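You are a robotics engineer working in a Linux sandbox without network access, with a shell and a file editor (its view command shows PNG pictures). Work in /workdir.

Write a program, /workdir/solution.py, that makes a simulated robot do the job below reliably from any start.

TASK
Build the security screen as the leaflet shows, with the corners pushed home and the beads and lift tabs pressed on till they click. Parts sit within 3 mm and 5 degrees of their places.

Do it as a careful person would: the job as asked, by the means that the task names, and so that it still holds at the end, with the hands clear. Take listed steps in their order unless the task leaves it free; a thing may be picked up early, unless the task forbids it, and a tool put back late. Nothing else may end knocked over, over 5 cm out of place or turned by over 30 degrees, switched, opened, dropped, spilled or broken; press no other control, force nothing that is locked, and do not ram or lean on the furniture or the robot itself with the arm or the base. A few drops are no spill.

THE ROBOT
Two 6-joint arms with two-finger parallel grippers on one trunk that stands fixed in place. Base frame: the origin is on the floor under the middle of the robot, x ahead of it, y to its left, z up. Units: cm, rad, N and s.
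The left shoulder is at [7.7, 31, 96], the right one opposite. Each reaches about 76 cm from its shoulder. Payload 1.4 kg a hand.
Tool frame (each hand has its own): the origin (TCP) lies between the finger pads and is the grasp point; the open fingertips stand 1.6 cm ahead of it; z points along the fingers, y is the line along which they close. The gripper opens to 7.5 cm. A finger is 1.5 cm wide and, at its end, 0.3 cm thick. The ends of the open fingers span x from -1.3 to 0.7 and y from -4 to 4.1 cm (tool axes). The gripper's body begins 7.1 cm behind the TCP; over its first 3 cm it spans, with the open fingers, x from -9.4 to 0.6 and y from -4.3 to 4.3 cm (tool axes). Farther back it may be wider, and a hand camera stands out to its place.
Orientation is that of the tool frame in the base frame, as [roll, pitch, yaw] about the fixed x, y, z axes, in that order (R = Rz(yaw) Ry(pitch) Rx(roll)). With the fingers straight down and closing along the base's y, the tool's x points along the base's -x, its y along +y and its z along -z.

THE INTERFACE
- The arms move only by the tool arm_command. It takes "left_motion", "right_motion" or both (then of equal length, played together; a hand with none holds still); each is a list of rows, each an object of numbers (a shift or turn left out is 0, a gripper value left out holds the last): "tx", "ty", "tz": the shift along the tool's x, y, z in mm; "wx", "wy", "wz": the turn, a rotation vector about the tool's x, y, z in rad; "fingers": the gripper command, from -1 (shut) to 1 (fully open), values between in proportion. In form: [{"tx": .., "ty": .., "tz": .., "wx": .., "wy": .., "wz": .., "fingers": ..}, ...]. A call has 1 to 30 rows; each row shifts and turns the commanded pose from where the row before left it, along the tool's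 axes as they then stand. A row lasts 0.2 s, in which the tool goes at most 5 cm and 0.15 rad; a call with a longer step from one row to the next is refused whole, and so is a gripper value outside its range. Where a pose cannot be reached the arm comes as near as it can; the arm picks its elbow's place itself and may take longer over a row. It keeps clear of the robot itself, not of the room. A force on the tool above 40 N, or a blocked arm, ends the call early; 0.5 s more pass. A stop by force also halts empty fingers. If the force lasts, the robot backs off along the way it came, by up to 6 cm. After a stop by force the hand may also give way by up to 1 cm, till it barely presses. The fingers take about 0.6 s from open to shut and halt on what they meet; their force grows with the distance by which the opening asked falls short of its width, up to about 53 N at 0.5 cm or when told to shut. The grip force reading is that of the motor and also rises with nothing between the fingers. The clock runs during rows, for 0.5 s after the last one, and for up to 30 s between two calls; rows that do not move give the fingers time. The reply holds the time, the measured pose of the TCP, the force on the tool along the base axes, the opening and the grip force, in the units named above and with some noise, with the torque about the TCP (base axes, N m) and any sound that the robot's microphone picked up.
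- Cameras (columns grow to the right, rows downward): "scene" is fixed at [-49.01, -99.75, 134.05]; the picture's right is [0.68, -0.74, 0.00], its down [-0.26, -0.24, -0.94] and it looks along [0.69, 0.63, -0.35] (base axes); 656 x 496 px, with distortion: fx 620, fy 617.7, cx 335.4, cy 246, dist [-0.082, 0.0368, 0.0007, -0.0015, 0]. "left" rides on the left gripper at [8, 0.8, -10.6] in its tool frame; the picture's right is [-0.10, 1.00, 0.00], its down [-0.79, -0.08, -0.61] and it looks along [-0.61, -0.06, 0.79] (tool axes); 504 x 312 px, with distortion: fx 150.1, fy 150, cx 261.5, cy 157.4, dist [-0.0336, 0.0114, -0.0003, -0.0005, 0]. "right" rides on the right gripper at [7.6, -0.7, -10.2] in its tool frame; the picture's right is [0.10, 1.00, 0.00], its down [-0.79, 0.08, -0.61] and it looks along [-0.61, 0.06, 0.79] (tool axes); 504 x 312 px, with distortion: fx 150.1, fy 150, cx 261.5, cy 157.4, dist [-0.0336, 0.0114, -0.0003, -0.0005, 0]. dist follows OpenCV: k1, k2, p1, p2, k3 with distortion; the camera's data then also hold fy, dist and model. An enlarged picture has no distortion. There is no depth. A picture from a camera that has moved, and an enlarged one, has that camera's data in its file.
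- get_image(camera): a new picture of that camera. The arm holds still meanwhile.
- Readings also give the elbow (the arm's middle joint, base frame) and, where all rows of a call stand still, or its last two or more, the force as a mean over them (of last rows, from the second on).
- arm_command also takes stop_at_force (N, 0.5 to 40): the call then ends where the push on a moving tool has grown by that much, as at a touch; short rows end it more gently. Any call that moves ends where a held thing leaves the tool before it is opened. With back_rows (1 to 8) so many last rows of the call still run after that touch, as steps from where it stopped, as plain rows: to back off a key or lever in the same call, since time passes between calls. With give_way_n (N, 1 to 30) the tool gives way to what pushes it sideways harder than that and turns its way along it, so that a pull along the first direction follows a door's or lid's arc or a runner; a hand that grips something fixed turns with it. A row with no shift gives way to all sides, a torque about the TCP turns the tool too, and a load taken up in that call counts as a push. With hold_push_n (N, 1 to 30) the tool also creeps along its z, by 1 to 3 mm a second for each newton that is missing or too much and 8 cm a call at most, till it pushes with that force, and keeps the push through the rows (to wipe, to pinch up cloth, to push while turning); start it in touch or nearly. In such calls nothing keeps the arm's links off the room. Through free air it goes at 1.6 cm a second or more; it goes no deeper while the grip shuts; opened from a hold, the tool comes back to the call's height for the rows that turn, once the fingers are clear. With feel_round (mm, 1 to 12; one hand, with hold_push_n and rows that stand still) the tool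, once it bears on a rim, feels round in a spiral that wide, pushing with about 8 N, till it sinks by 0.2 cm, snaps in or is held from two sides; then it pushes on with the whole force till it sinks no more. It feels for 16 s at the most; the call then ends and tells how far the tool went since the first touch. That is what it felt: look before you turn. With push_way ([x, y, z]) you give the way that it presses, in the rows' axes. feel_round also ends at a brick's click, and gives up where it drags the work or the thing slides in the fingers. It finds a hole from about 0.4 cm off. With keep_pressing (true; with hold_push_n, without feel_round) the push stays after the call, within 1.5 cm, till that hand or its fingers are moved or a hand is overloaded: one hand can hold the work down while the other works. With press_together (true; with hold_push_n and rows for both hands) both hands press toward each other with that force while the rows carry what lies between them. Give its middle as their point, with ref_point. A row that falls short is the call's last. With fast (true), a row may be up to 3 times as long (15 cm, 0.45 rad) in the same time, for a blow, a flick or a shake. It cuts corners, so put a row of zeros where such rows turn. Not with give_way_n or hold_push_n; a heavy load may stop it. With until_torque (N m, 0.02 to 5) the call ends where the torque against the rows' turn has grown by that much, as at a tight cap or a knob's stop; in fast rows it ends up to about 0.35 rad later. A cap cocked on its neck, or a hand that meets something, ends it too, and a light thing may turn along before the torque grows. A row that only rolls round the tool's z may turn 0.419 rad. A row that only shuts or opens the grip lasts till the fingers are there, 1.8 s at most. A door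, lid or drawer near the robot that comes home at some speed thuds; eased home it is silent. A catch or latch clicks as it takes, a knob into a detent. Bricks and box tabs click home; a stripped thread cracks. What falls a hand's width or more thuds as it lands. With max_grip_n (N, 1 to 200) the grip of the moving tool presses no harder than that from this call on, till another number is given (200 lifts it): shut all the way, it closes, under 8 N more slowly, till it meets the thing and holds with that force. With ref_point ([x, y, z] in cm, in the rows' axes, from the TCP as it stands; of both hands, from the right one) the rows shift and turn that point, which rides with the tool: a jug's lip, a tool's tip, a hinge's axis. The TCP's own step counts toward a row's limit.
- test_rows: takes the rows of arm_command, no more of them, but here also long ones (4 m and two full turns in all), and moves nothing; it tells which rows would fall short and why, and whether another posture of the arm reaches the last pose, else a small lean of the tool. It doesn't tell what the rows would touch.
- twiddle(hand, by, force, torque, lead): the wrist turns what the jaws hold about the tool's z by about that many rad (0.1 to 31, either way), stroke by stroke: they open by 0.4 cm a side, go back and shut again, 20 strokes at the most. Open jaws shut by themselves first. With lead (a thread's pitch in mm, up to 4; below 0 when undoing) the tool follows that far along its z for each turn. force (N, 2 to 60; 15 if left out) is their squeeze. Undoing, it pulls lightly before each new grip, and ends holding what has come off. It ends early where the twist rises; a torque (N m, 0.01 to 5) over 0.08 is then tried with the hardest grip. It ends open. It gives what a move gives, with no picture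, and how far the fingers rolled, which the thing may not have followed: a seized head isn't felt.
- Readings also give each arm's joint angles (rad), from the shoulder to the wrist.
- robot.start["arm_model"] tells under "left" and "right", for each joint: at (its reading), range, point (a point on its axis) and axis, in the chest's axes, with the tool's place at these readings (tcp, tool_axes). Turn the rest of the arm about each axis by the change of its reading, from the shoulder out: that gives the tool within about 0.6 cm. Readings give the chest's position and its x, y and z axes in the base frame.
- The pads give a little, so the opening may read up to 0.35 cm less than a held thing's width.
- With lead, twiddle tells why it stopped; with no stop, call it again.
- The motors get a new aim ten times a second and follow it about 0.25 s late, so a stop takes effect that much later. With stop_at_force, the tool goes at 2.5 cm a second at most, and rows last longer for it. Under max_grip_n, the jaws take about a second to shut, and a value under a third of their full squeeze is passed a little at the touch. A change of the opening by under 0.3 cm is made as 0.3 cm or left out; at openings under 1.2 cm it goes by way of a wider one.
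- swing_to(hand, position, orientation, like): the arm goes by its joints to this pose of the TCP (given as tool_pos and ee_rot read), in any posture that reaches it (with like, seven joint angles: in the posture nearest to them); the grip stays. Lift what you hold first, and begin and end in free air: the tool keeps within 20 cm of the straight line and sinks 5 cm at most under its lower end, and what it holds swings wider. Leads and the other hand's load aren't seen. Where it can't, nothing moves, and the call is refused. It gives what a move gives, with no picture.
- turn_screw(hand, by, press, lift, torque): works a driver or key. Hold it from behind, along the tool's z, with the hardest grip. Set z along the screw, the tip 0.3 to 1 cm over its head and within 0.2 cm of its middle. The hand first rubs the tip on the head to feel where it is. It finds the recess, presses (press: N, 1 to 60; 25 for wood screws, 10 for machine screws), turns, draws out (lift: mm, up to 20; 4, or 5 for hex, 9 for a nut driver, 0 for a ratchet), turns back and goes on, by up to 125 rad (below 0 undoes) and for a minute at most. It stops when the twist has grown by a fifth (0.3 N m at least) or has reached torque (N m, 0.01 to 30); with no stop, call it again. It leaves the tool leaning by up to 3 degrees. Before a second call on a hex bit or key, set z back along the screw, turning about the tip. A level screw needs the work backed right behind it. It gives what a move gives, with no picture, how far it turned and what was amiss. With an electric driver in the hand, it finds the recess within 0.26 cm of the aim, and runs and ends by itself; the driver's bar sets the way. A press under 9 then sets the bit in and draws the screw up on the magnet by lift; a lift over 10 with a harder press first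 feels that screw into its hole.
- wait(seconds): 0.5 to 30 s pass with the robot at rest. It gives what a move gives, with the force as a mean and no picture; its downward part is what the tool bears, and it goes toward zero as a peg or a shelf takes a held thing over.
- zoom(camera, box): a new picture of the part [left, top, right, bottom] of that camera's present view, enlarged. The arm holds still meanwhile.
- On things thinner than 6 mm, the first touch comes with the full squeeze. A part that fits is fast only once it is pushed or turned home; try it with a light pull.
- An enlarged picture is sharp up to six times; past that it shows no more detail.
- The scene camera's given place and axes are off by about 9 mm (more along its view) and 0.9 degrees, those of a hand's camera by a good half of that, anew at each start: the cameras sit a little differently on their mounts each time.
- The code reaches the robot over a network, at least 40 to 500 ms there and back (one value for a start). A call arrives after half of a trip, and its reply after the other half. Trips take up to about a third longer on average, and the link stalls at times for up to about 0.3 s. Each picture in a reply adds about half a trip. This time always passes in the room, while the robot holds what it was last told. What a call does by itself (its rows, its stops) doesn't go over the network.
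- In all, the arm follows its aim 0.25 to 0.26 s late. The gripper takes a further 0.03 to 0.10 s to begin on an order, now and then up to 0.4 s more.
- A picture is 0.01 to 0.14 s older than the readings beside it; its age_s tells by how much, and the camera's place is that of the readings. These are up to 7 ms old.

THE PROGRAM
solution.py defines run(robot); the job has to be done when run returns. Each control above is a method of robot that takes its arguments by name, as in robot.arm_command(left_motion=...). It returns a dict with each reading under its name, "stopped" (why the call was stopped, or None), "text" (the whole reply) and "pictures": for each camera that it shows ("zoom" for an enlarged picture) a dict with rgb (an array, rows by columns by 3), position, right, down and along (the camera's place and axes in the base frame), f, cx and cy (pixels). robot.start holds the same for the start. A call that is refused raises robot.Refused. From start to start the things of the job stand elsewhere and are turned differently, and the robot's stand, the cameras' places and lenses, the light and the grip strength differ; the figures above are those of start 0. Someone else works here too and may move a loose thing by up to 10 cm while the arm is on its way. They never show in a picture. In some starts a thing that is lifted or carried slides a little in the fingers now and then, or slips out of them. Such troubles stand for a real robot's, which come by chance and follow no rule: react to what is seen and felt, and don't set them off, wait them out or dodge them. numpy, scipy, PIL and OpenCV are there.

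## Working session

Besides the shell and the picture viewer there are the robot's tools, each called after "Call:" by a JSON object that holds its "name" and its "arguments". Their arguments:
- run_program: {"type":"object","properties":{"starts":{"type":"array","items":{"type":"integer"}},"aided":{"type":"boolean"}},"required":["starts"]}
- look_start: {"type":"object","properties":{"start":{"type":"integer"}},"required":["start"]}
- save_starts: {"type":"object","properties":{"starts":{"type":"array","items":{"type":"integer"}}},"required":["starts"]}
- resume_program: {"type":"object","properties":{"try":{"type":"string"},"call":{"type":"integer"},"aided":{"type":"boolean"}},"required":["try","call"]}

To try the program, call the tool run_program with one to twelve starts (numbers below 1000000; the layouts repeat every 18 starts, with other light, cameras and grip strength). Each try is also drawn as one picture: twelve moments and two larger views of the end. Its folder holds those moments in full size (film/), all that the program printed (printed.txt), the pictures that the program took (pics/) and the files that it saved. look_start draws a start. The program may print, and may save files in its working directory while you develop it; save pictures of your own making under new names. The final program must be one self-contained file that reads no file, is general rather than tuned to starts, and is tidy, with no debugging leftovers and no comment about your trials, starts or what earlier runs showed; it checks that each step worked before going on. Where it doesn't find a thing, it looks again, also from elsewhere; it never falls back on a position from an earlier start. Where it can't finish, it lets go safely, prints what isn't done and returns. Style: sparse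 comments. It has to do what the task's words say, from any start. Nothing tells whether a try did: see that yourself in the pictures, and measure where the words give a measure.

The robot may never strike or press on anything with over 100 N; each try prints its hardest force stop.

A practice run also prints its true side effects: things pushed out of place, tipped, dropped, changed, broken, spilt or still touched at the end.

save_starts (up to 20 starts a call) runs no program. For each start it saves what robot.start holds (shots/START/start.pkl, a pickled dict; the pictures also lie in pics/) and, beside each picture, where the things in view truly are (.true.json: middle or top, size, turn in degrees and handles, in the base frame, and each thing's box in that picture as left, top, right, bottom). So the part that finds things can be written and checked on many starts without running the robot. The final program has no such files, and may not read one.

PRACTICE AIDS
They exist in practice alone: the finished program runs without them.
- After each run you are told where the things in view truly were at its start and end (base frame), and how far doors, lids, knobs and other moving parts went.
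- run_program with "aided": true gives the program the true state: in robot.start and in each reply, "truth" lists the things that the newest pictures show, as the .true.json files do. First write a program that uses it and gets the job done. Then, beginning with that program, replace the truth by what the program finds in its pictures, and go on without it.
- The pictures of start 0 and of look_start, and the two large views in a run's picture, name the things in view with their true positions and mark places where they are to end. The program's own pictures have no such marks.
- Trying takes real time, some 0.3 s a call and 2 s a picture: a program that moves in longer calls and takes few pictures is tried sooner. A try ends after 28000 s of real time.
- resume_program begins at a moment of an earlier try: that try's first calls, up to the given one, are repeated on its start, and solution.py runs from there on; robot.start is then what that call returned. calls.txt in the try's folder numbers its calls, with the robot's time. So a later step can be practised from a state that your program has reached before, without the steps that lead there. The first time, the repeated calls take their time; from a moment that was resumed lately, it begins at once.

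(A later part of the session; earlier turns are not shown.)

```bash
cd /workdir && ls && wc -l src/*.py && cat build.sh && cat ed.py
```

```text
ba.py
build.sh
dev.py
dims.py
ed.py
exp
exp_base.py
fingfit.py
harness.py
kinfit.py
mock.py
montage.py
old
ov
pics
plot.py
res.sh
runs
shots
solution.py
src
start0
stiff.py
sv.py
sv_err.pkl
tools
v
    80 src/a_math.py
    72 src/b_kin.py
   132 src/c_shapes.py
   177 src/d_edges.py
   201 src/e_hand.py
   249 src/f_world.py
   193 src/g_plan.py
    59 src/h_grips.py
   226 src/i_handle.py
   206 src/j_find.py
   267 src/k_build.py
   196 src/l_mesh.py
   100 src/m_trim.py
    71 src/n_job.py
  2229 total
#!/bin/bash
# usage: build.sh [extra files...]   (no args: the final program)
cd /workdir && cat src/*.py "$@" > solution.py
def sub(p, *pairs):
    s=open(p).read()
    for a,b in pairs:
        assert s.count(a)==1,(p,a,s.count(a))
        s=s.replace(a,b)
    open(p,'w').write(s)
def cut(p,a,b,new):
    s=open(p).read(); i=s.index(a); j=s.index(b,i) if b else len(s)
    open(p,'w').write(s[:i]+new+s[j:])
```

```bash
cd /workdir && cat src/a_math.py src/b_kin.py src/c_shapes.py
```

```text
import itertools
from collections import namedtuple

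import cv2
import numpy as np
from scipy import ndimage
from scipy.spatial import ConvexHull, cKDTree
from scipy.spatial.distance import cdist
from scipy.spatial.transform import Rotation

PI = np.pi
DEG = PI / 180
UP = np.array([0.0, 0.0, 1.0])
ORIGIN = np.eye(4)


# ---------------------------------------------------------------- poses

def rot(vector):
    return cv2.Rodrigues(np.asarray(vector, float))[0]


def rotvec(matrix):
    return Rotation.from_matrix(matrix[:3, :3]).as_rotvec()


def pose(position=(0, 0, 0), rotation=None):
    T = np.eye(4)
    T[:3, 3] = position
    if rotation is not None:
        T[:3, :3] = rotation
    return T


def flat(x, y, yaw, z=0.0):
    return pose((x, y, z), rot((0, 0, yaw)))


def inv(T):
    return pose(-T[:3, :3].T @ T[:3, 3], T[:3, :3].T)


def apply(T, points):
    return np.asarray(points, float) @ T[:3, :3].T + T[:3, 3]


def yaw_of(T):
    return np.arctan2(T[1, 0], T[0, 0])


def wrap(angle):
    return (angle + PI) % (2 * PI) - PI


def norm(vector):
    return np.linalg.norm(vector, axis=-1)


def unit(vector):
    vector = np.asarray(vector, float)
    return vector / (norm(vector)[..., None] + 1e-12)


def grid(xs, ys, z=0.0):
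    return np.stack(np.meshgrid(np.arange(*xs), np.arange(*ys), z, indexing="ij"), -1).reshape(-1, 3)


def shifted(T, shift):
    return pose(T[:3, 3] + shift, T[:3, :3])


def nudged(T, step):
    """T shifted by step[:3] and turned about its own origin by step[3:], in base axes."""
    return pose(T[:3, 3] + step[:3], rot(step[3:]) @ T[:3, :3])


def between(A, B):
    """The step for which nudged(A, step) is B."""
    return np.r_[B[:3, 3] - A[:3, 3], rotvec(B[:3, :3] @ A[:3, :3].T)]


# ---------------------------------------------------------------- kinematics

class Chain:
    """Closed-form kinematics. Joints: base yaw, three pitches, wrist swing, tool roll."""

    def __init__(self, model, chest):
        R, t, points, axes = np.eye(3), np.zeros(3), [], []
        used = [i for i, axis in enumerate(model["axis"]) if norm(np.array(axis)) > 0.5]
        for i in used:
            axis, point = unit(model["axis"][i]), np.array(model["point"][i])
            points.append(R @ point + t + chest)
            axes.append(R @ axis)
            back = rot(-model["at"][i] * axis)
            t, R = t + R @ (point - back @ point), R @ back
        tool_axes = R @ np.array(model["tool_axes"]).T
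        self.base = np.r_[points[0][:2], points[1][2]]
        self.shoulder = points[1][0] - points[0][0]
        self.upper = points[2][2] - points[1][2]
        fore = points[3] - points[2]
        self.fore, self.crook = np.hypot(fore[0], fore[2]), np.arctan2(fore[0], fore[2])
        self.neck = points[4][2] - points[3][2]
        self.wrist = tool_axes.T @ (points[3] + self.neck * UP - (R @ model["tcp"] + t + chest))
        self.sign = np.sign([axes[0][2], axes[1][1], axes[2][1], axes[3][1], axes[4][0], axes[5] @ tool_axes[:, 2]])
        self.zero = np.array([0, 0, 0, 0, np.arctan2(-tool_axes[1, 2], tool_axes[2, 2]), 0])
        self.used = used
        ends = np.array(model["range"])[used] * self.sign[:, None] + self.zero[:, None]
        self.low, self.high = ends.min(1), ends.max(1)
        self.low[2] = 0.1 - self.crook

    def from_reading(self, angles):
        return np.array(angles)[self.used] * self.sign + self.zero

    def frames(self, q):
        """Points on the six joint axes, the axes, and the tool's pose."""
        out, side = np.array([np.cos(q[0]), np.sin(q[0]), 0]), np.array([-np.sin(q[0]), np.cos(q[0]), 0])
        points = [self.base, self.base + self.shoulder * out]
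        pitch = q[1] + q[2] + q[3]
        for length, angle in ((self.upper, q[1]), (self.fore, q[1] + q[2] + self.crook), (self.neck, pitch)):
            points.append(points[-1] + length * (np.sin(angle) * out + np.cos(angle) * UP))
        neck = rot(q[0] * UP) @ rot((0, pitch, 0))
        R = neck @ rot((q[4], 0, 0)) @ rot(q[5] * UP)
        axes = np.array([UP, side, side, side, neck[:, 0], R[:, 2]])
        return np.array(points + points[-1:]), axes, pose(points[-1] - R @ self.wrist, R)

    def forward(self, q):
        return self.frames(q)[2]

    def jacobian(self, q):
        points, axes, T = self.frames(q)
        return np.vstack([np.cross(axes, T[:3, 3] - points).T, axes.T])

    def inverse(self, T):
        """Joint angles for one pose or a stack of poses, and the angle left to the nearest limit."""
        R = T[..., :3, :3]
        w = T[..., :3, 3] + R @ self.wrist - self.base
        yaw = np.arctan2(w[..., 1], w[..., 0])
        c, s = np.cos(yaw)[..., None], np.sin(yaw)[..., None]
        out, side, up = c * R[..., 0, :] + s * R[..., 1, :], c * R[..., 1, :] - s * R[..., 0, :], R[..., 2, :]
        swing = -np.arcsin(np.clip(side[..., 2], -1, 1))
        pitch = np.arctan2(out[..., 2], up[..., 2]) % (2 * PI)
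        roll = np.arctan2(side[..., 0], side[..., 1])
        r = np.hypot(w[..., 0], w[..., 1]) - self.shoulder - self.neck * np.sin(pitch)
        z = w[..., 2] - self.neck * np.cos(pitch)
        cosine = (r * r + z * z - self.upper ** 2 - self.fore ** 2) / (2 * self.upper * self.fore)
        bend = np.arccos(np.clip(cosine, -1, 1))
        lift = np.arctan2(r, z) - np.arctan2(self.fore * np.sin(bend), self.upper + self.fore * np.cos(bend))
        elbow = bend - self.crook
        q = np.stack([yaw, lift, elbow, pitch - lift - elbow, swing, roll], -1)
        room = np.minimum(q - self.low, self.high - q).min(-1)
        return q, room - np.maximum(cosine - 1, 0)


# ---------------------------------------------------------------- shapes (cm)

class Solid:
    """A convex piece: its corners, face planes and sharp edges."""

    def __init__(self, points, sharp=True):
        points = np.array(points, float)
        hull = ConvexHull(points)
        self.points = points[hull.vertices]
        self.planes = np.unique(hull.equations.round(6) + 0.0, axis=0)
        on = np.abs(self.points @ self.planes[:, :3].T + self.planes[:, 3]) < 1e-4
        pairs = itertools.combinations(range(len(self.points)), 2) if sharp else ()
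        self.edges = [self.points[[i, j]] for i, j in pairs if (on[i] & on[j]).sum() > 1]

    def gap(self, points):
        return (points @ self.planes[:, :3].T + self.planes[:, 3]).max(-1)

    def entry(self, eye, rays, grow=0.0):
        """How far along each ray it enters the piece; inf for a miss."""
        rate = rays @ self.planes[:, :3].T + 1e-12
        at = (grow - self.planes[:, :3] @ eye - self.planes[:, 3]) / rate
        near = np.where(rate < 0, at, 0).max(1)
        far = np.where(rate > 0, at, np.inf).min(1)
        return np.where(near < far, near, np.inf)


class Shape:
    """A union of convex pieces, with the creases of its surface as straight segments."""

    def __init__(self, *solids):
        self.solids = solids
        self.points = np.vstack([s.points for s in solids])
        self.middle = (self.points.min(0) + self.points.max(0)) / 2
        edges = []
        turn = (np.arange(24) + 0.5) * PI / 12
        for a, b in (edge for s in solids for edge in s.edges):
            n = max(2, int(round(norm(b - a) / 0.05)))
            across = np.linalg.svd((b - a)[None])[2][1:]
            ring = 0.01 * np.c_[np.cos(turn), np.sin(turn)] @ across
            along = a + (b - a) * ((np.arange(n) + 0.5) / n)[:, None]
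            filled = (self.gap(along[:, None] + ring) < 0).mean(1)
            for run in ndimage.find_objects(ndimage.label((abs(filled - 0.5) > 0.05) & (filled < 0.95))[0]):
                ends = a + (b - a) * np.array([[run[0].start], [run[0].stop]]) / n
                if not any(norm(ends.mean(0) - e.mean(0)) < 0.02 for e in edges):
                    edges.append(ends)
        self.edges = np.array(edges).reshape(-1, 2, 3)
        dots = np.vstack([self.points] + [np.linspace(a, b, int(norm(b - a)) + 2) for s in solids for a, b in s.edges])
        self.dots = dots[np.unique(np.floor(dots / 0.7), axis=0, return_index=True)[1]]

    def gap(self, points):
        return np.min([s.gap(points) for s in self.solids], axis=0)


def box(xs, ys, zs, sharp=True):
    return Solid(list(itertools.product(xs, ys, zs)), sharp)


def plate(xs, ys, height):
    """A low box, whose lower edges are lost in its shadow."""
    solid = box(xs, ys, (0, height))
    solid.edges = [edge for edge in solid.edges if edge[:, 2].min() > 0]
    return solid


def peg(x, y, radius, low, high):
    ring = [(x + radius * np.cos(a), y + radius * np.sin(a)) for a in np.arange(8) * PI / 4]
    return Solid([(*p, z) for p in ring for z in (low, high)], sharp=False)


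LONG, SHORT, TUBE, HEIGHT, FLANGE, LEDGE = 21.6, 14.6, 2.0, 1.4, 1.2, 0.25
SHOULDER, TANG, STUD = 2.2, 2.2, 6.0


def rail_shape(length, studs=()):
    """Origin under the tube's middle, x along it, the flange towards +y."""
    xs = (-length / 2, length / 2)
    walls = [box(xs, ys, (0, HEIGHT)) for ys in ((-1, -0.82), (0.82, 1))]
    walls += [box(xs, (-1, 1), zs) for zs in ((0, 0.18), (HEIGHT - 0.18, HEIGHT))]
    core = box((xs[0] + 2.4, xs[1] - 2.4), (-1, 1), (0, HEIGHT), False)
    return Shape(*walls, core, plate(xs, (1, 1 + FLANGE), LEDGE), *[peg(x, 0, 0.25, HEIGHT, 1.9) for x in studs])


def corner_shape():
    """Origin under the crossing of the tubes' axes, tangs along +x and +y."""
    tang = [(x, y * (0.78 - cut), 0.7 + z * (0.48 - cut)) for y in (-1, 1) for z in (-1, 1)
            for x, cut in ((SHOULDER, 0), (SHOULDER + TANG - 0.2, 0), (SHOULDER + TANG, 0.18))]
    return Shape(box((-1, SHOULDER), (-1, 1), (0, HEIGHT)), box((-1, 1), (1, SHOULDER), (0, HEIGHT)),
                 plate((1, SHOULDER), (1, SHOULDER), LEDGE), Solid(tang), Solid(np.array(tang)[:, [1, 0, 2]]))


def bead_shape(length):
    section = [(a * y, 0.6 + b * z) for y, z in ((0.55, 0.5), (0.45, 0.6)) for a in (-1, 1) for b in (-1, 1)]
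    return Shape(Solid([(x, *p) for x in (-length / 2, length / 2) for p in section]))


def tab_shape():
    """Origin at the mouth of the hole for the stud, the fin up and along x."""
    xs, ys = (-1.4, 1.4), (-0.8, 0.8)
    foot = [box(*sides, (0, 0.6)) for s in (-1, 1) for sides in (((0.29 * s, 1.4 * s), ys), (xs, (0.29 * s, 0.8 * s)))]
    return Shape(*foot, box(xs, ys, (0.6, 1.0)), box(xs, (-0.17, 0.17), (1.0, 2.0)))


SHAPES = {
    "studded rail": rail_shape(LONG, (-STUD, STUD)),
    "top rail": rail_shape(LONG),
    "short rail": rail_shape(SHORT),
    "corner": corner_shape(),
    "short bead": bead_shape(16.8),
    "black bead": bead_shape(21.4),
    "brown bead": bead_shape(21.4),
    "tab": tab_shape(),
    "fence": Shape(plate((-9.5, 9.5), (-1.1, 1.1), 0.4), *[peg(x, 0, 0.35, 0.4, 0.6) for x in (-7.5, 0, 7.5)]),
    "stand": Shape(box((-7, 7), (-2.8, 2.8), (0, 3.2))),
    "leaflet": Shape(Solid([(x, y, z) for y in (-21, 21) for x, z in ((0, 0), (9.65, 26.5), (19.3, 0))])),
    "mesh": Shape(box((-11.85, 11.85), (-8.35, 8.35), (0, 0.2))),
}


def finger_shape(side, spare=0.0):
    """In tool axes, with the pad at y = 0."""
    levels = [(TIP + spare, 0.0, 0.27, -0.57), (-1.1, 0.02, 0.75, -2.85), (-4.7, 0.3, 2.23, -5.9), (-7.1, 0.3, 2.25, -9.5)]
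    return Shape(*[Solid([(x, side * y, z) for z, inner, outer, back in pair for y in (inner - spare, outer + spare)
                          for x in (0.57 + spare, back - spare)], sharp=not spare) for pair in zip(levels, levels[1:])])


TIP = 1.6
FINGERS = {side: finger_shape(side) for side in (-1, 1)}
FINGER_COVERS = {side: finger_shape(side, 0.1) for side in (-1, 1)}
PALM = Shape(box((-9.8, 1.0), (-5, 5), (-9.6, -6.9), False), box((-7.8, -1), (-3.4, 3.4), (-27, -9), False))
CAMERA_BOOM = Shape(box((-1, 11), (-2.5, 2.5), (-14, -9.5), False))
```

```bash
cd /workdir && cat src/e_hand.py src/g_plan.py
```

```text
# ---------------------------------------------------------------- one arm

TOP = 74.0
OPEN = 7.5
ROW_KEYS = ("tx", "ty", "tz", "wx", "wy", "wz")

# What separates an arm's readings from its true pose, and how large each part may be.
OFFSET, SAG, STRETCH, BASE, TOOL, MOUNT, SLACK = (slice(a, b) for a, b in (
    (0, 6), (6, 10), (10, 16), (16, 19), (19, 22), (22, 28), (28, 34)))
ARM_SPREAD = np.r_[0.007, 0.005, 0.007, 0.05, 0.03, 0.04, 0.0003, 0.0006, 0.0025, 0.005, [0.004] * 4, 0.01, 0.002,
                   [0.15] * 3, 0.25, 0.12, 0.35, 0.4, 0.4, 1.2, [0.006] * 3, [0.07] * 3, [0.0035] * 3]
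MID_POSTURE = np.array([0, 0.8, 1.3, 1.0, 0, 0])
STIFFNESS = np.array([8000, 8000, 8000, 1000, 1000, 1000])  # N cm per rad
FRICTION = np.array([0.15, 0.42, 0.33, 0.42, 0.27, 0.24]) * DEG  # how far a moving joint trails its command
FLEX = 0.07  # the links' unread bending, as a share of the joints' give


class Failed(Exception):
    pass


class Hand:
    def __init__(self, robot, side):
        self.robot, self.side = robot, side
        self.chain = Chain(robot.start["arm_model"][side], np.array(robot.start["chest position"]))
        self.out = np.sign(self.chain.base[1])
        self.error = np.zeros(len(ARM_SPREAD))
        self.error[SAG] = 0, 0, 0.0085, 0.015
        self.mount = np.eye(4)
        self.covers = [Body("cover", np.eye(4), FINGER_COVERS[s], self) for s in (-1, 1)]
        self.palm = Body("palm", np.eye(4), PALM, self)
        self.boom = Body("boom", np.eye(4), CAMERA_BOOM, self)
        self.held = self.slot = None
        self.clicks, self.bend, self.lead, self.out_of_step = 0, np.zeros(6), np.zeros(6), True
        self.take_reading(robot.start)
        self.mount = inv(self.read) @ Picture(robot.start["pictures"][side]).given
        self.update()
        self.command, self.looked_from = self.read, self.q

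    def take_reading(self, reply):
        turn = Rotation.from_euler("xyz", reply[self.side + "_ee_rot"]).as_matrix()
        self.read = pose(reply[self.side + "_tool_pos"], turn)
        self.q = self.chain.from_reading(reply[self.side + "_joint angles"])
        self.width = reply[self.side + "_width"]
        for sign, cover in zip((-1, 1), self.covers):
            cover.rel = pose((0, sign * self.width / 2, 0))
        self.update()

    def joint_errors(self, q):
        points, axes, T = self.chain.frames(q)
        centres = np.vstack([(points[1:4] + points[2:5]) / 2, points[4] + 6 * T[:3, 2]])
        weights = np.array([0.144, 0.096, 0.046, 0.108])
        load = np.array([np.cross(UP, weights[min(j - 1, 3):] @ (centres[min(j - 1, 3):] - points[j])) @ axes[j]
                         for j in range(1, 5)])
        return self.error[OFFSET] + np.r_[0, self.error[SAG] * load, 0] + self.error[STRETCH] * (q - MID_POSTURE)

    def update(self):
        """Works out the true poses of tool and camera from the readings."""
        self.true_q = self.q + self.joint_errors(self.q) - self.bend
        T = nudged(self.chain.forward(self.true_q), between(self.chain.forward(self.q), self.read))
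        self.T = nudged(shifted(T, self.error[BASE]) @ pose(self.error[TOOL]), self.error[SLACK])
        self.camera = self.T @ self.mount @ nudged(np.eye(4), self.error[MOUNT])

    def sensitivity(self):
        """How tool and camera shift, and turn about the base frame's origin, with each of the arm's errors."""
        kept, T, camera = self.error, self.T, self.camera
        columns = []
        for step in np.eye(len(kept)) * 1e-6:
            self.error = kept + step
            self.update()
            columns.append(np.r_[between(ORIGIN, self.T @ inv(T)), between(ORIGIN, self.camera @ inv(camera))] / 1e-6)
        self.error = kept
        self.update()
        return np.split(np.array(columns).T, 2)

    def reading_for(self, T):
        T = shifted(nudged(T, -self.error[SLACK]) @ pose(-self.error[TOOL]), -self.error[BASE])
        q = self.chain.inverse(T)[0]
        return self.chain.forward(q - self.joint_errors(q - self.error[OFFSET]))

    def joints(self, T):
        """True joint angles for true poses, and the angle left to the nearest limit."""
        T = np.array(T)
        T[..., :3, 3] -= self.error[BASE]
        q, room = self.chain.inverse(T)
        motor = q - self.error[OFFSET]
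        return q, np.minimum(room + 0.03, np.minimum(motor - self.chain.low, self.chain.high - motor).min(-1))

    def rows(self, commands, width=None):
        rows = []
        for command in commands:
            step, self.command = inv(self.command) @ command, command
            rows.append(dict(zip(ROW_KEYS, map(float, np.r_[10 * step[:3, 3], rotvec(step)]))))
            if width is not None:
                rows[-1]["fingers"] = float(np.clip(2 * width / OPEN - 1, -1, 1))
        return rows

    def send(self, commands, width=None, **options):
        angles, room = self.chain.inverse(np.array([self.command, *commands]))
        if room[1:].min() < 0.01:
            angles = angles.clip(self.chain.low + 0.01, self.chain.high - 0.01)
            commands = self.paced([self.chain.forward(q) for q in angles[1:]], 4.8)
        for step in np.diff(angles, axis=0):
            self.lead = np.clip(self.lead + step, -FRICTION, FRICTION)
        for start in range(0, len(commands), 30):
            motion = {self.side + "_motion": self.rows(commands[start:start + 30], width)}
            reply = self.robot.arm_command(**motion, **options)
            self.take_reading(reply)
            self.clicks += "click" in reply["text"]
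            if reply["stopped"] or self.side + " hand out of reach" in reply["text"]:
                self.command, self.bend, self.out_of_step = self.read, np.zeros(6), True
                self.update()
                raise Failed("the %s arm was stopped" % self.side)

    def catch_up(self):
        """The commanded pose is never read out; it shows in where the tool hangs in free air."""
        shown = self.chain.forward(self.chain.inverse(self.read)[0] + self.lead)
        self.command = nudged(self.command, between(self.command, shown) * (1 if self.out_of_step else 0.4))
        self.out_of_step = False

    def paced(self, targets, pace, turn=0.145):
        commands = [self.command]
        for target in targets:
            last, step = commands[-1], between(commands[-1], target)
            count = int(max(norm(step[:3]) / pace, norm(step[3:]) / turn)) + 1
            commands += [nudged(last, step * k / count) for k in range(1, count + 1)]
        return commands[1:]

    def ramp(self, command, pace=1.5):
        self.send(self.paced([command], pace, 0.1))

    def follow(self, path, pace, width=None):
        self.send(self.paced([self.reading_for(T) for T in path], pace), width)

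    def line(self, T, pace=1.5):
        self.bend = np.zeros(6)
        now, goal = self.chain.inverse(np.array([self.read, self.reading_for(T)]))[0]
        self.ramp(self.chain.forward(goal + np.clip(goal - now, -FRICTION, FRICTION)), pace)

    def glide(self, T, pace=0.8):
        """Goes on in the same direction, with the lead that the command already has."""
        self.ramp(nudged(self.command, between(self.T, T)), pace)

    def settle(self, T, within=0.05, tries=5, at=(0, 0, 0)):
        """Leads the command past T until the joints' friction has let that point of the tool get there."""
        point = pose(at)
        for _ in range(tries):
            miss = between(self.T @ point, T @ point)
            if norm(miss[:3]) < within and norm(miss[3:]) < max(within / 8, 0.006) or norm(self.push) > 5:
                break
            aim = nudged(self.command @ point, 0.85 * miss) @ inv(point)
            now, goal = self.chain.inverse(np.array([self.command, aim]))[0]
            slack = FRICTION * np.sign(goal - now) - self.lead
            self.ramp(self.chain.forward(goal + slack * np.minimum(2 * abs(goal - now) / FRICTION, 0.55)))
        return norm(between(self.T @ point, T @ point)[:3])

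    def bear_down(self, force, depth):
        """Lowers the tool until it rests on something with about that force, by that depth at most."""
        start, free = self.T[2, 3], max(self.push[2], -1.5)
        for _ in range(int(depth / 0.15) + 8):
            if self.push[2] < min(free, -0.8) - force or self.T[2, 3] < start - depth:
                break
            self.ramp(shifted(self.command, -0.15 * UP))

    def compliance(self, q):
        """How far each joint gives to a force at the fingertips."""
        points, axes, T = self.chain.frames(q)
        return np.cross(axes, apply(T, (0, 0, 1.1)) - points) / STIFFNESS[:, None]

    @property
    def push(self):
        """The force with which the fingertips press, told by how far the joints trail their command."""
        lag = self.chain.inverse(self.command)[0] - self.q
        return np.linalg.lstsq(self.compliance(self.true_q), lag, rcond=None)[0]

    def strength(self, T, way):
        """The force that can be asked along that way at T before a joint's command meets its limit."""
        q = self.chain.inverse(self.reading_for(T))[0]
        give = self.compliance(q) @ way
        return np.min(np.where(give > 0, self.chain.high - 0.04 - q, q - self.chain.low - 0.04) / (abs(give) + 1e-9))

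    def press(self, T, force):
        """Winds the joints up so that the tool, resting at T, presses with that force and stays upright."""
        q = self.chain.inverse(self.reading_for(T))[0]
        force = unit(force) * np.clip(self.strength(T, unit(force)), 0, norm(force))
        give = self.compliance(self.true_q) @ force
        start = self.chain.inverse(self.command)[0]
        count = int(norm((q + give - start) * [40, 40, 30, 20, 20, 10]) / 1.0) + 1
        self.bend = FLEX * give
        self.send([self.chain.forward(angles) for angles in np.linspace(start, q + give, count + 1)[1:]])

    def set_width(self, width, force=200):
        self.send([self.command], width, max_grip_n=force)
        for _ in range(4):
            before = self.width
            if abs(before - width) < 0.15:
                break
            self.send([self.command])
            if abs(before - self.width) < 0.05:
                break

# ---------------------------------------------------------------- moving without touching

# Balls (x, y, z, radius) in tool axes that cover the hand, and dots on one finger.
HAND_BALLS = np.array([(x, y, -8.2, 1.9) for x in (-8.4, -5.7, -3, -0.3) for y in (-3.1, 0, 3.1)]
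                      + [(-4.4, 0, z, 3.6) for z in (-11.5, -14.5, -17.5)] + [(-8.6, 0, -10.5, 2.2)]
                      + [(x, 0, -12, 1.6) for x in (0.5, 3, 5.5)] + [(8.7, 0, -11.6, 2.9)])
FINGER_DOTS = np.array([(x, y, z, radius) for z, outer, back, count, radius in (
    (1.6, 0.27, -0.57, 3, 0), (1.0, 0.38, -1.1, 3, 0), (0.3, 0.5, -1.7, 4, 0), (-1.1, 0.75, -2.9, 4, 0.1),
    (-3, 1.5, -4.5, 4, 0.3), (-4.7, 2.2, -6.2, 4, 0.4), (-6.2, 2.2, -9.5, 5, 0.5))
    for x in np.linspace(back, 0.57, count) for y in (0, outer)])
DROOP = 0.15  # how far the mesh may hang down from the fingers
ROBOT = Body("robot", np.eye(4), Shape(box((-9, 16.8), (-47, 47), (78.5, 85.5), False),
                                       box((-9, 3), (-5, 5), (85, 190), False)))
UNSEEN = [Body("stand", ORIGIN, Shape(box((20, 99), (-80, 80), (70, 91.5), False))),
          Body("leaflet", ORIGIN, Shape(box((66, 99), (-45, 45), (70, 101), False)))]


def facing(heading, tilt=0.0, lean=0.0):
    """Fingers down with the camera on the side opposite to heading; tilt swings the tips towards heading."""
    return rot(heading * UP) @ rot((lean, 0, 0)) @ rot((0, PI - tilt, 0))


def carry(T, dots):
    world = np.einsum("nij,kj->nki", T[:, :3, :3], dots[:, :3]) + T[:, None, :3, 3]
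    return np.concatenate([world, np.tile(dots[:, 3:], (len(T), 1, 1))], -1)


def finger_dots(width):
    return np.vstack([(FINGER_DOTS + [0, width / 2, 0, 0]) * [1, side, 1, 1] for side in (-1, 1)])


def arm_balls(hand, q, T):
    chain = hand.chain
    out = np.c_[np.cos(q[:, 0]), np.sin(q[:, 0]), np.zeros(len(q))]

    def towards(angle):
        return np.sin(angle)[:, None] * out + np.cos(angle)[:, None] * UP

    shoulder = chain.base + chain.shoulder * out
    elbow = shoulder + chain.upper * towards(q[:, 1])
    wrist = elbow + chain.fore * towards(q[:, 1] + q[:, 2] + chain.crook)
    pitch = q[:, 1:4].sum(1)
    motor = wrist + chain.neck * towards(pitch) + 6.3 * towards(pitch - PI / 2)
    centres = [*np.linspace(shoulder, elbow, 5), *np.linspace(elbow, wrist, 6)[1:], motor]
    links = np.concatenate([np.stack(centres, 1), np.full((len(q), len(centres), 1), 4.8)], -1)
    return np.concatenate([links, carry(T, HAND_BALLS)], 1)


def gap_to(balls, bodies, horizon=4.0):
    """For each set of balls, the least distance to the bodies (up to horizon)."""
    flat_balls = balls.reshape(-1, 4)
    gaps = np.full(len(flat_balls), horizon)
    low, high = (flat_balls[:, :3] + sign * (flat_balls[:, 3:] + horizon) for sign in (-1, 1))
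    for body in bodies:
        points = body.points
        near = np.flatnonzero(low[:, 2] < points[:, 2].max())
        near = near[((low[near] < points.max(0)) & (high[near] > points.min(0))).all(1)]
        if len(near):
            gap = body.shape.gap(apply(inv(body.T), flat_balls[near, :3])) - flat_balls[near, 3]
            standing = body.name in ("mesh", "leaflet") and np.ptp(points[:, 2]) > 8
            gaps[near] = np.minimum(gaps[near], gap - 0.8 * standing)
    return gaps.reshape(balls.shape[:2]).min(1)


class Planner:
    def __init__(self, world):
        self.world = world
        self.random = np.random.default_rng(0)

    def load_dots(self, body, rel):
        """Dots, in tool axes, on a body and its riders when it is held at rel."""
        back = rel @ inv(body.T)
        dots = np.vstack([apply(back @ b.T, b.shape.dots) for b in body.group])
        return np.c_[dots, DROOP * norm(dots) * (body.name == "mesh")]

    def clearance(self, hand, T, width, ignore=(), load=None, partner=True):
        """For each pose, the least distance of arm, fingers and load to anything else; negative out of reach."""
        T = np.array(T).reshape(-1, 4, 4)
        q, room = hand.joints(T)
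        result, fine = np.full(len(T), -9.0), room > 0.02
        if not fine.any():
            return result
        q, T = q[fine], T[fine]
        dots = finger_dots(width) if load is None else np.vstack([finger_dots(width), load])
        arm = arm_balls(hand, q, T)
        balls = np.concatenate([arm[:, 3:], carry(T, dots)], 1)
        bodies = [b for b in self.world.bodies if b not in ignore and b.parent is not hand]
        bodies += [space for space in UNSEEN if not self.world.named(space.name)]
        height = balls[..., 2] - np.where(balls[..., 3] > 0, balls[..., 3], -0.4) - TOP
        gaps = np.minimum(gap_to(balls, bodies + [ROBOT]), height.min(1))
        theirs = arm[:, :4]
        gaps = np.minimum(gaps, (norm(arm[:, 11:, None, :3] - theirs[:, None, :, :3]) - 8).min((1, 2)))
        if partner:
            other = self.world.other(hand)
            tips = np.array([(x, s * other.width / 2, z, r) for s in (-1, 1) for x, z, r in ((0, 0, 1.8), (-2, -4, 3.5))])
            theirs = np.vstack([arm_balls(other, other.true_q[None], other.T[None])[0], carry(other.T[None], tips)[0]])
            mine = np.concatenate([arm[:, 3:], carry(T, dots[::5])], 1)
            square = (mine[..., :3] ** 2).sum(-1)[..., None] + (theirs[:, :3] ** 2).sum(-1) - 2 * mine[..., :3] @ theirs[:, :3].T
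            gaps = np.minimum(gaps, (np.sqrt(np.abs(square)) - mine[..., 3:] - theirs[:, 3]).min((1, 2)) - 1)
        result[fine] = gaps
        return result

    def coordinates(self, hand, T):
        """A pose as base yaw, wrist radius, fingertip height, hand pitch, swing and roll."""
        q = hand.chain.inverse(T)[0]
        radius = norm((apply(T, hand.chain.wrist) - hand.chain.base)[:2])
        return np.array([q[0], radius, T[2, 3], q[1:4].sum(), q[4], q[5]])

    def sweep(self, hand, knots):
        pieces = []
        for a, b in zip(knots, knots[1:]):
            count = int(norm((b - a) * [50, 1, 1, 25, 20, 14]) / 1.2) + 1
            pieces.append(np.linspace(a, b, count + 1)[1:])
        u = np.vstack(pieces)
        T = np.tile(np.eye(4), (len(u), 1, 1))
        T[:, :3, :3] = (Rotation.from_euler("ZYX", u[:, [0, 3, 4]]) * Rotation.from_euler("Z", u[:, 5:])).as_matrix()
        wrist = hand.chain.base[:2] + u[:, 1:2] * np.c_[np.cos(u[:, 0]), np.sin(u[:, 0])]
        T[:, :2, 3] = wrist - (T[:, :3, :3] @ hand.chain.wrist)[:, :2]
        T[:, 2, 3] = u[:, 2]
        return T

    def route(self, hand, goal, width, partner=True):
        load = self.load_dots(hand.held, hand.held.rel) if hand.held else None
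        ends = self.clearance(hand, [hand.T, goal], width, load=load, partner=partner)
        if ends[1] < 0:
            return None
        a, b = self.coordinates(hand, hand.T), self.coordinates(hand, goal)
        for attempt in range(160):
            spread = np.array([0.3, 9, 9, 0.4, 0.3, 0.5]) * min(1.5, attempt / 25)
            vias = [a + (b - a) * share + spread * self.random.normal(size=6) * [1, 1, 0, 1, 1, 1]
                    + [0, 0, spread[2] * self.random.uniform(0.5, 2.5), -spread[3] / 2, 0, 0]
                    for share in ((0.5,), (0.1, 0.9))[attempt % 2]]
            path = self.sweep(hand, [a, *vias, b])
            index = np.arange(len(path))
            wanted = np.minimum(1.5, np.minimum(ends[0] + 0.15 * index, ends[1] + 0.15 * index[::-1]) - 0.25)
            wanted[2:] = np.maximum(wanted[2:], -1 + 0.15 * index[2:]).clip(max=np.maximum(wanted[2:], 0))
            if hand.joints(path[2:])[1].min(initial=1) > 0.02 and all(
                    (self.clearance(hand, path[k::3], width, load=load, partner=partner) >= wanted[k::3]).all()
                    for k in range(min(3, len(path)))):
                return path
        return None

    def travel(self, hand, goal, width=None, alone=False):
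        """Moves through free air; the other arm makes way if it has to."""
        self.world.age()
        if hand.out_of_step:
            hand.catch_up()
        widest = max(hand.width, width or 0)
        path = self.route(hand, goal, widest)
        other = self.world.other(hand)
        if path is None and not other.held and not alone:
            self.park(other)
            path = self.route(hand, goal, widest)
        if path is None:
            raise Failed("no free way for the %s arm" % hand.side)
        hand.follow([*path[2:-2:3], goal], 4.8, width)
        hand.catch_up()

    def rest(self, hand):
        heading = 0.6 * hand.out
        return pose(hand.chain.base + rot(heading * UP) @ (24, 0, 5), facing(heading, 0.25))

    def park(self, hand):
        if norm(hand.T[:3, 3] - self.rest(hand)[:3, 3]) > 3:
            self.travel(hand, self.rest(hand), alone=True)

    def vantage(self, hand, points, shun=(), face=UP):
        """Moves to where the camera has a clear view of those points, away from the shunned camera places."""
        world, points = self.world, np.array(points)
        centre, lens = points.mean(0), inv(hand.T) @ hand.camera
        bearing = np.arctan2(*(centre - hand.chain.base)[1::-1])
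        blinds = world.named("mesh", "leaflet") + world.screens(hand)[2:4] + world.screens(hand)[5:]
        choices = []
        for turn, slant, distance, aside in itertools.product(
                (0, -0.5, 0.5, -1.1, 1.1, -1.6, 1.6), (0.1, 0.35, 0.6, 0.85), (19, 24, 30, 38, 48), (0.15, 0.35)):
            R = facing(bearing + turn, slant - aside)
            eye = centre - distance * facing(bearing + turn, slant)[:, 2]
            T = pose(eye - R @ lens[:3, 3], R)
            local = apply(inv(T @ lens), points)
            rays = local / np.maximum(local[:, 2:], 1)
            seen = (abs(rays[:, 0]) < 1.3) & (rays[:, 1] > -0.95) & (rays[:, 1] < -0.08 + 1.2 * (abs(rays[:, 0]) - 0.45).clip(0))
            cost = 0.012 * distance - 1.2 * unit(eye - centre) @ face + 0.05 * abs(turn) + sum(norm(eye - place) < 12 for place in shun)
            choices.append((cost - 2 * seen.mean(), cost, T, rays, local[:, 2], seen))
        load = self.load_dots(hand.held, hand.held.rel) if hand.held else None
        poses = np.array([choice[2] for choice in choices])
        free = (self.clearance(hand, poses, OPEN, load=load, partner=bool(world.other(hand).held)) > 2) & (poses[:, 2, 3] > TOP + 6)
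        best = sorted((choice for choice, fine in zip(choices, free) if fine), key=lambda choice: choice[0])[:40]
        best.sort(key=lambda c: c[1] - 2 * (c[5] & (trace(c[2] @ lens, c[3], blinds) > c[4] - 1)).mean())
        for choice in best[:4]:
            if self.route(hand, choice[2], OPEN, bool(world.other(hand).held)) is not None:
                return self.travel(hand, choice[2], None if hand.held else OPEN)
        raise Failed("the %s camera gets no view" % hand.side)
```

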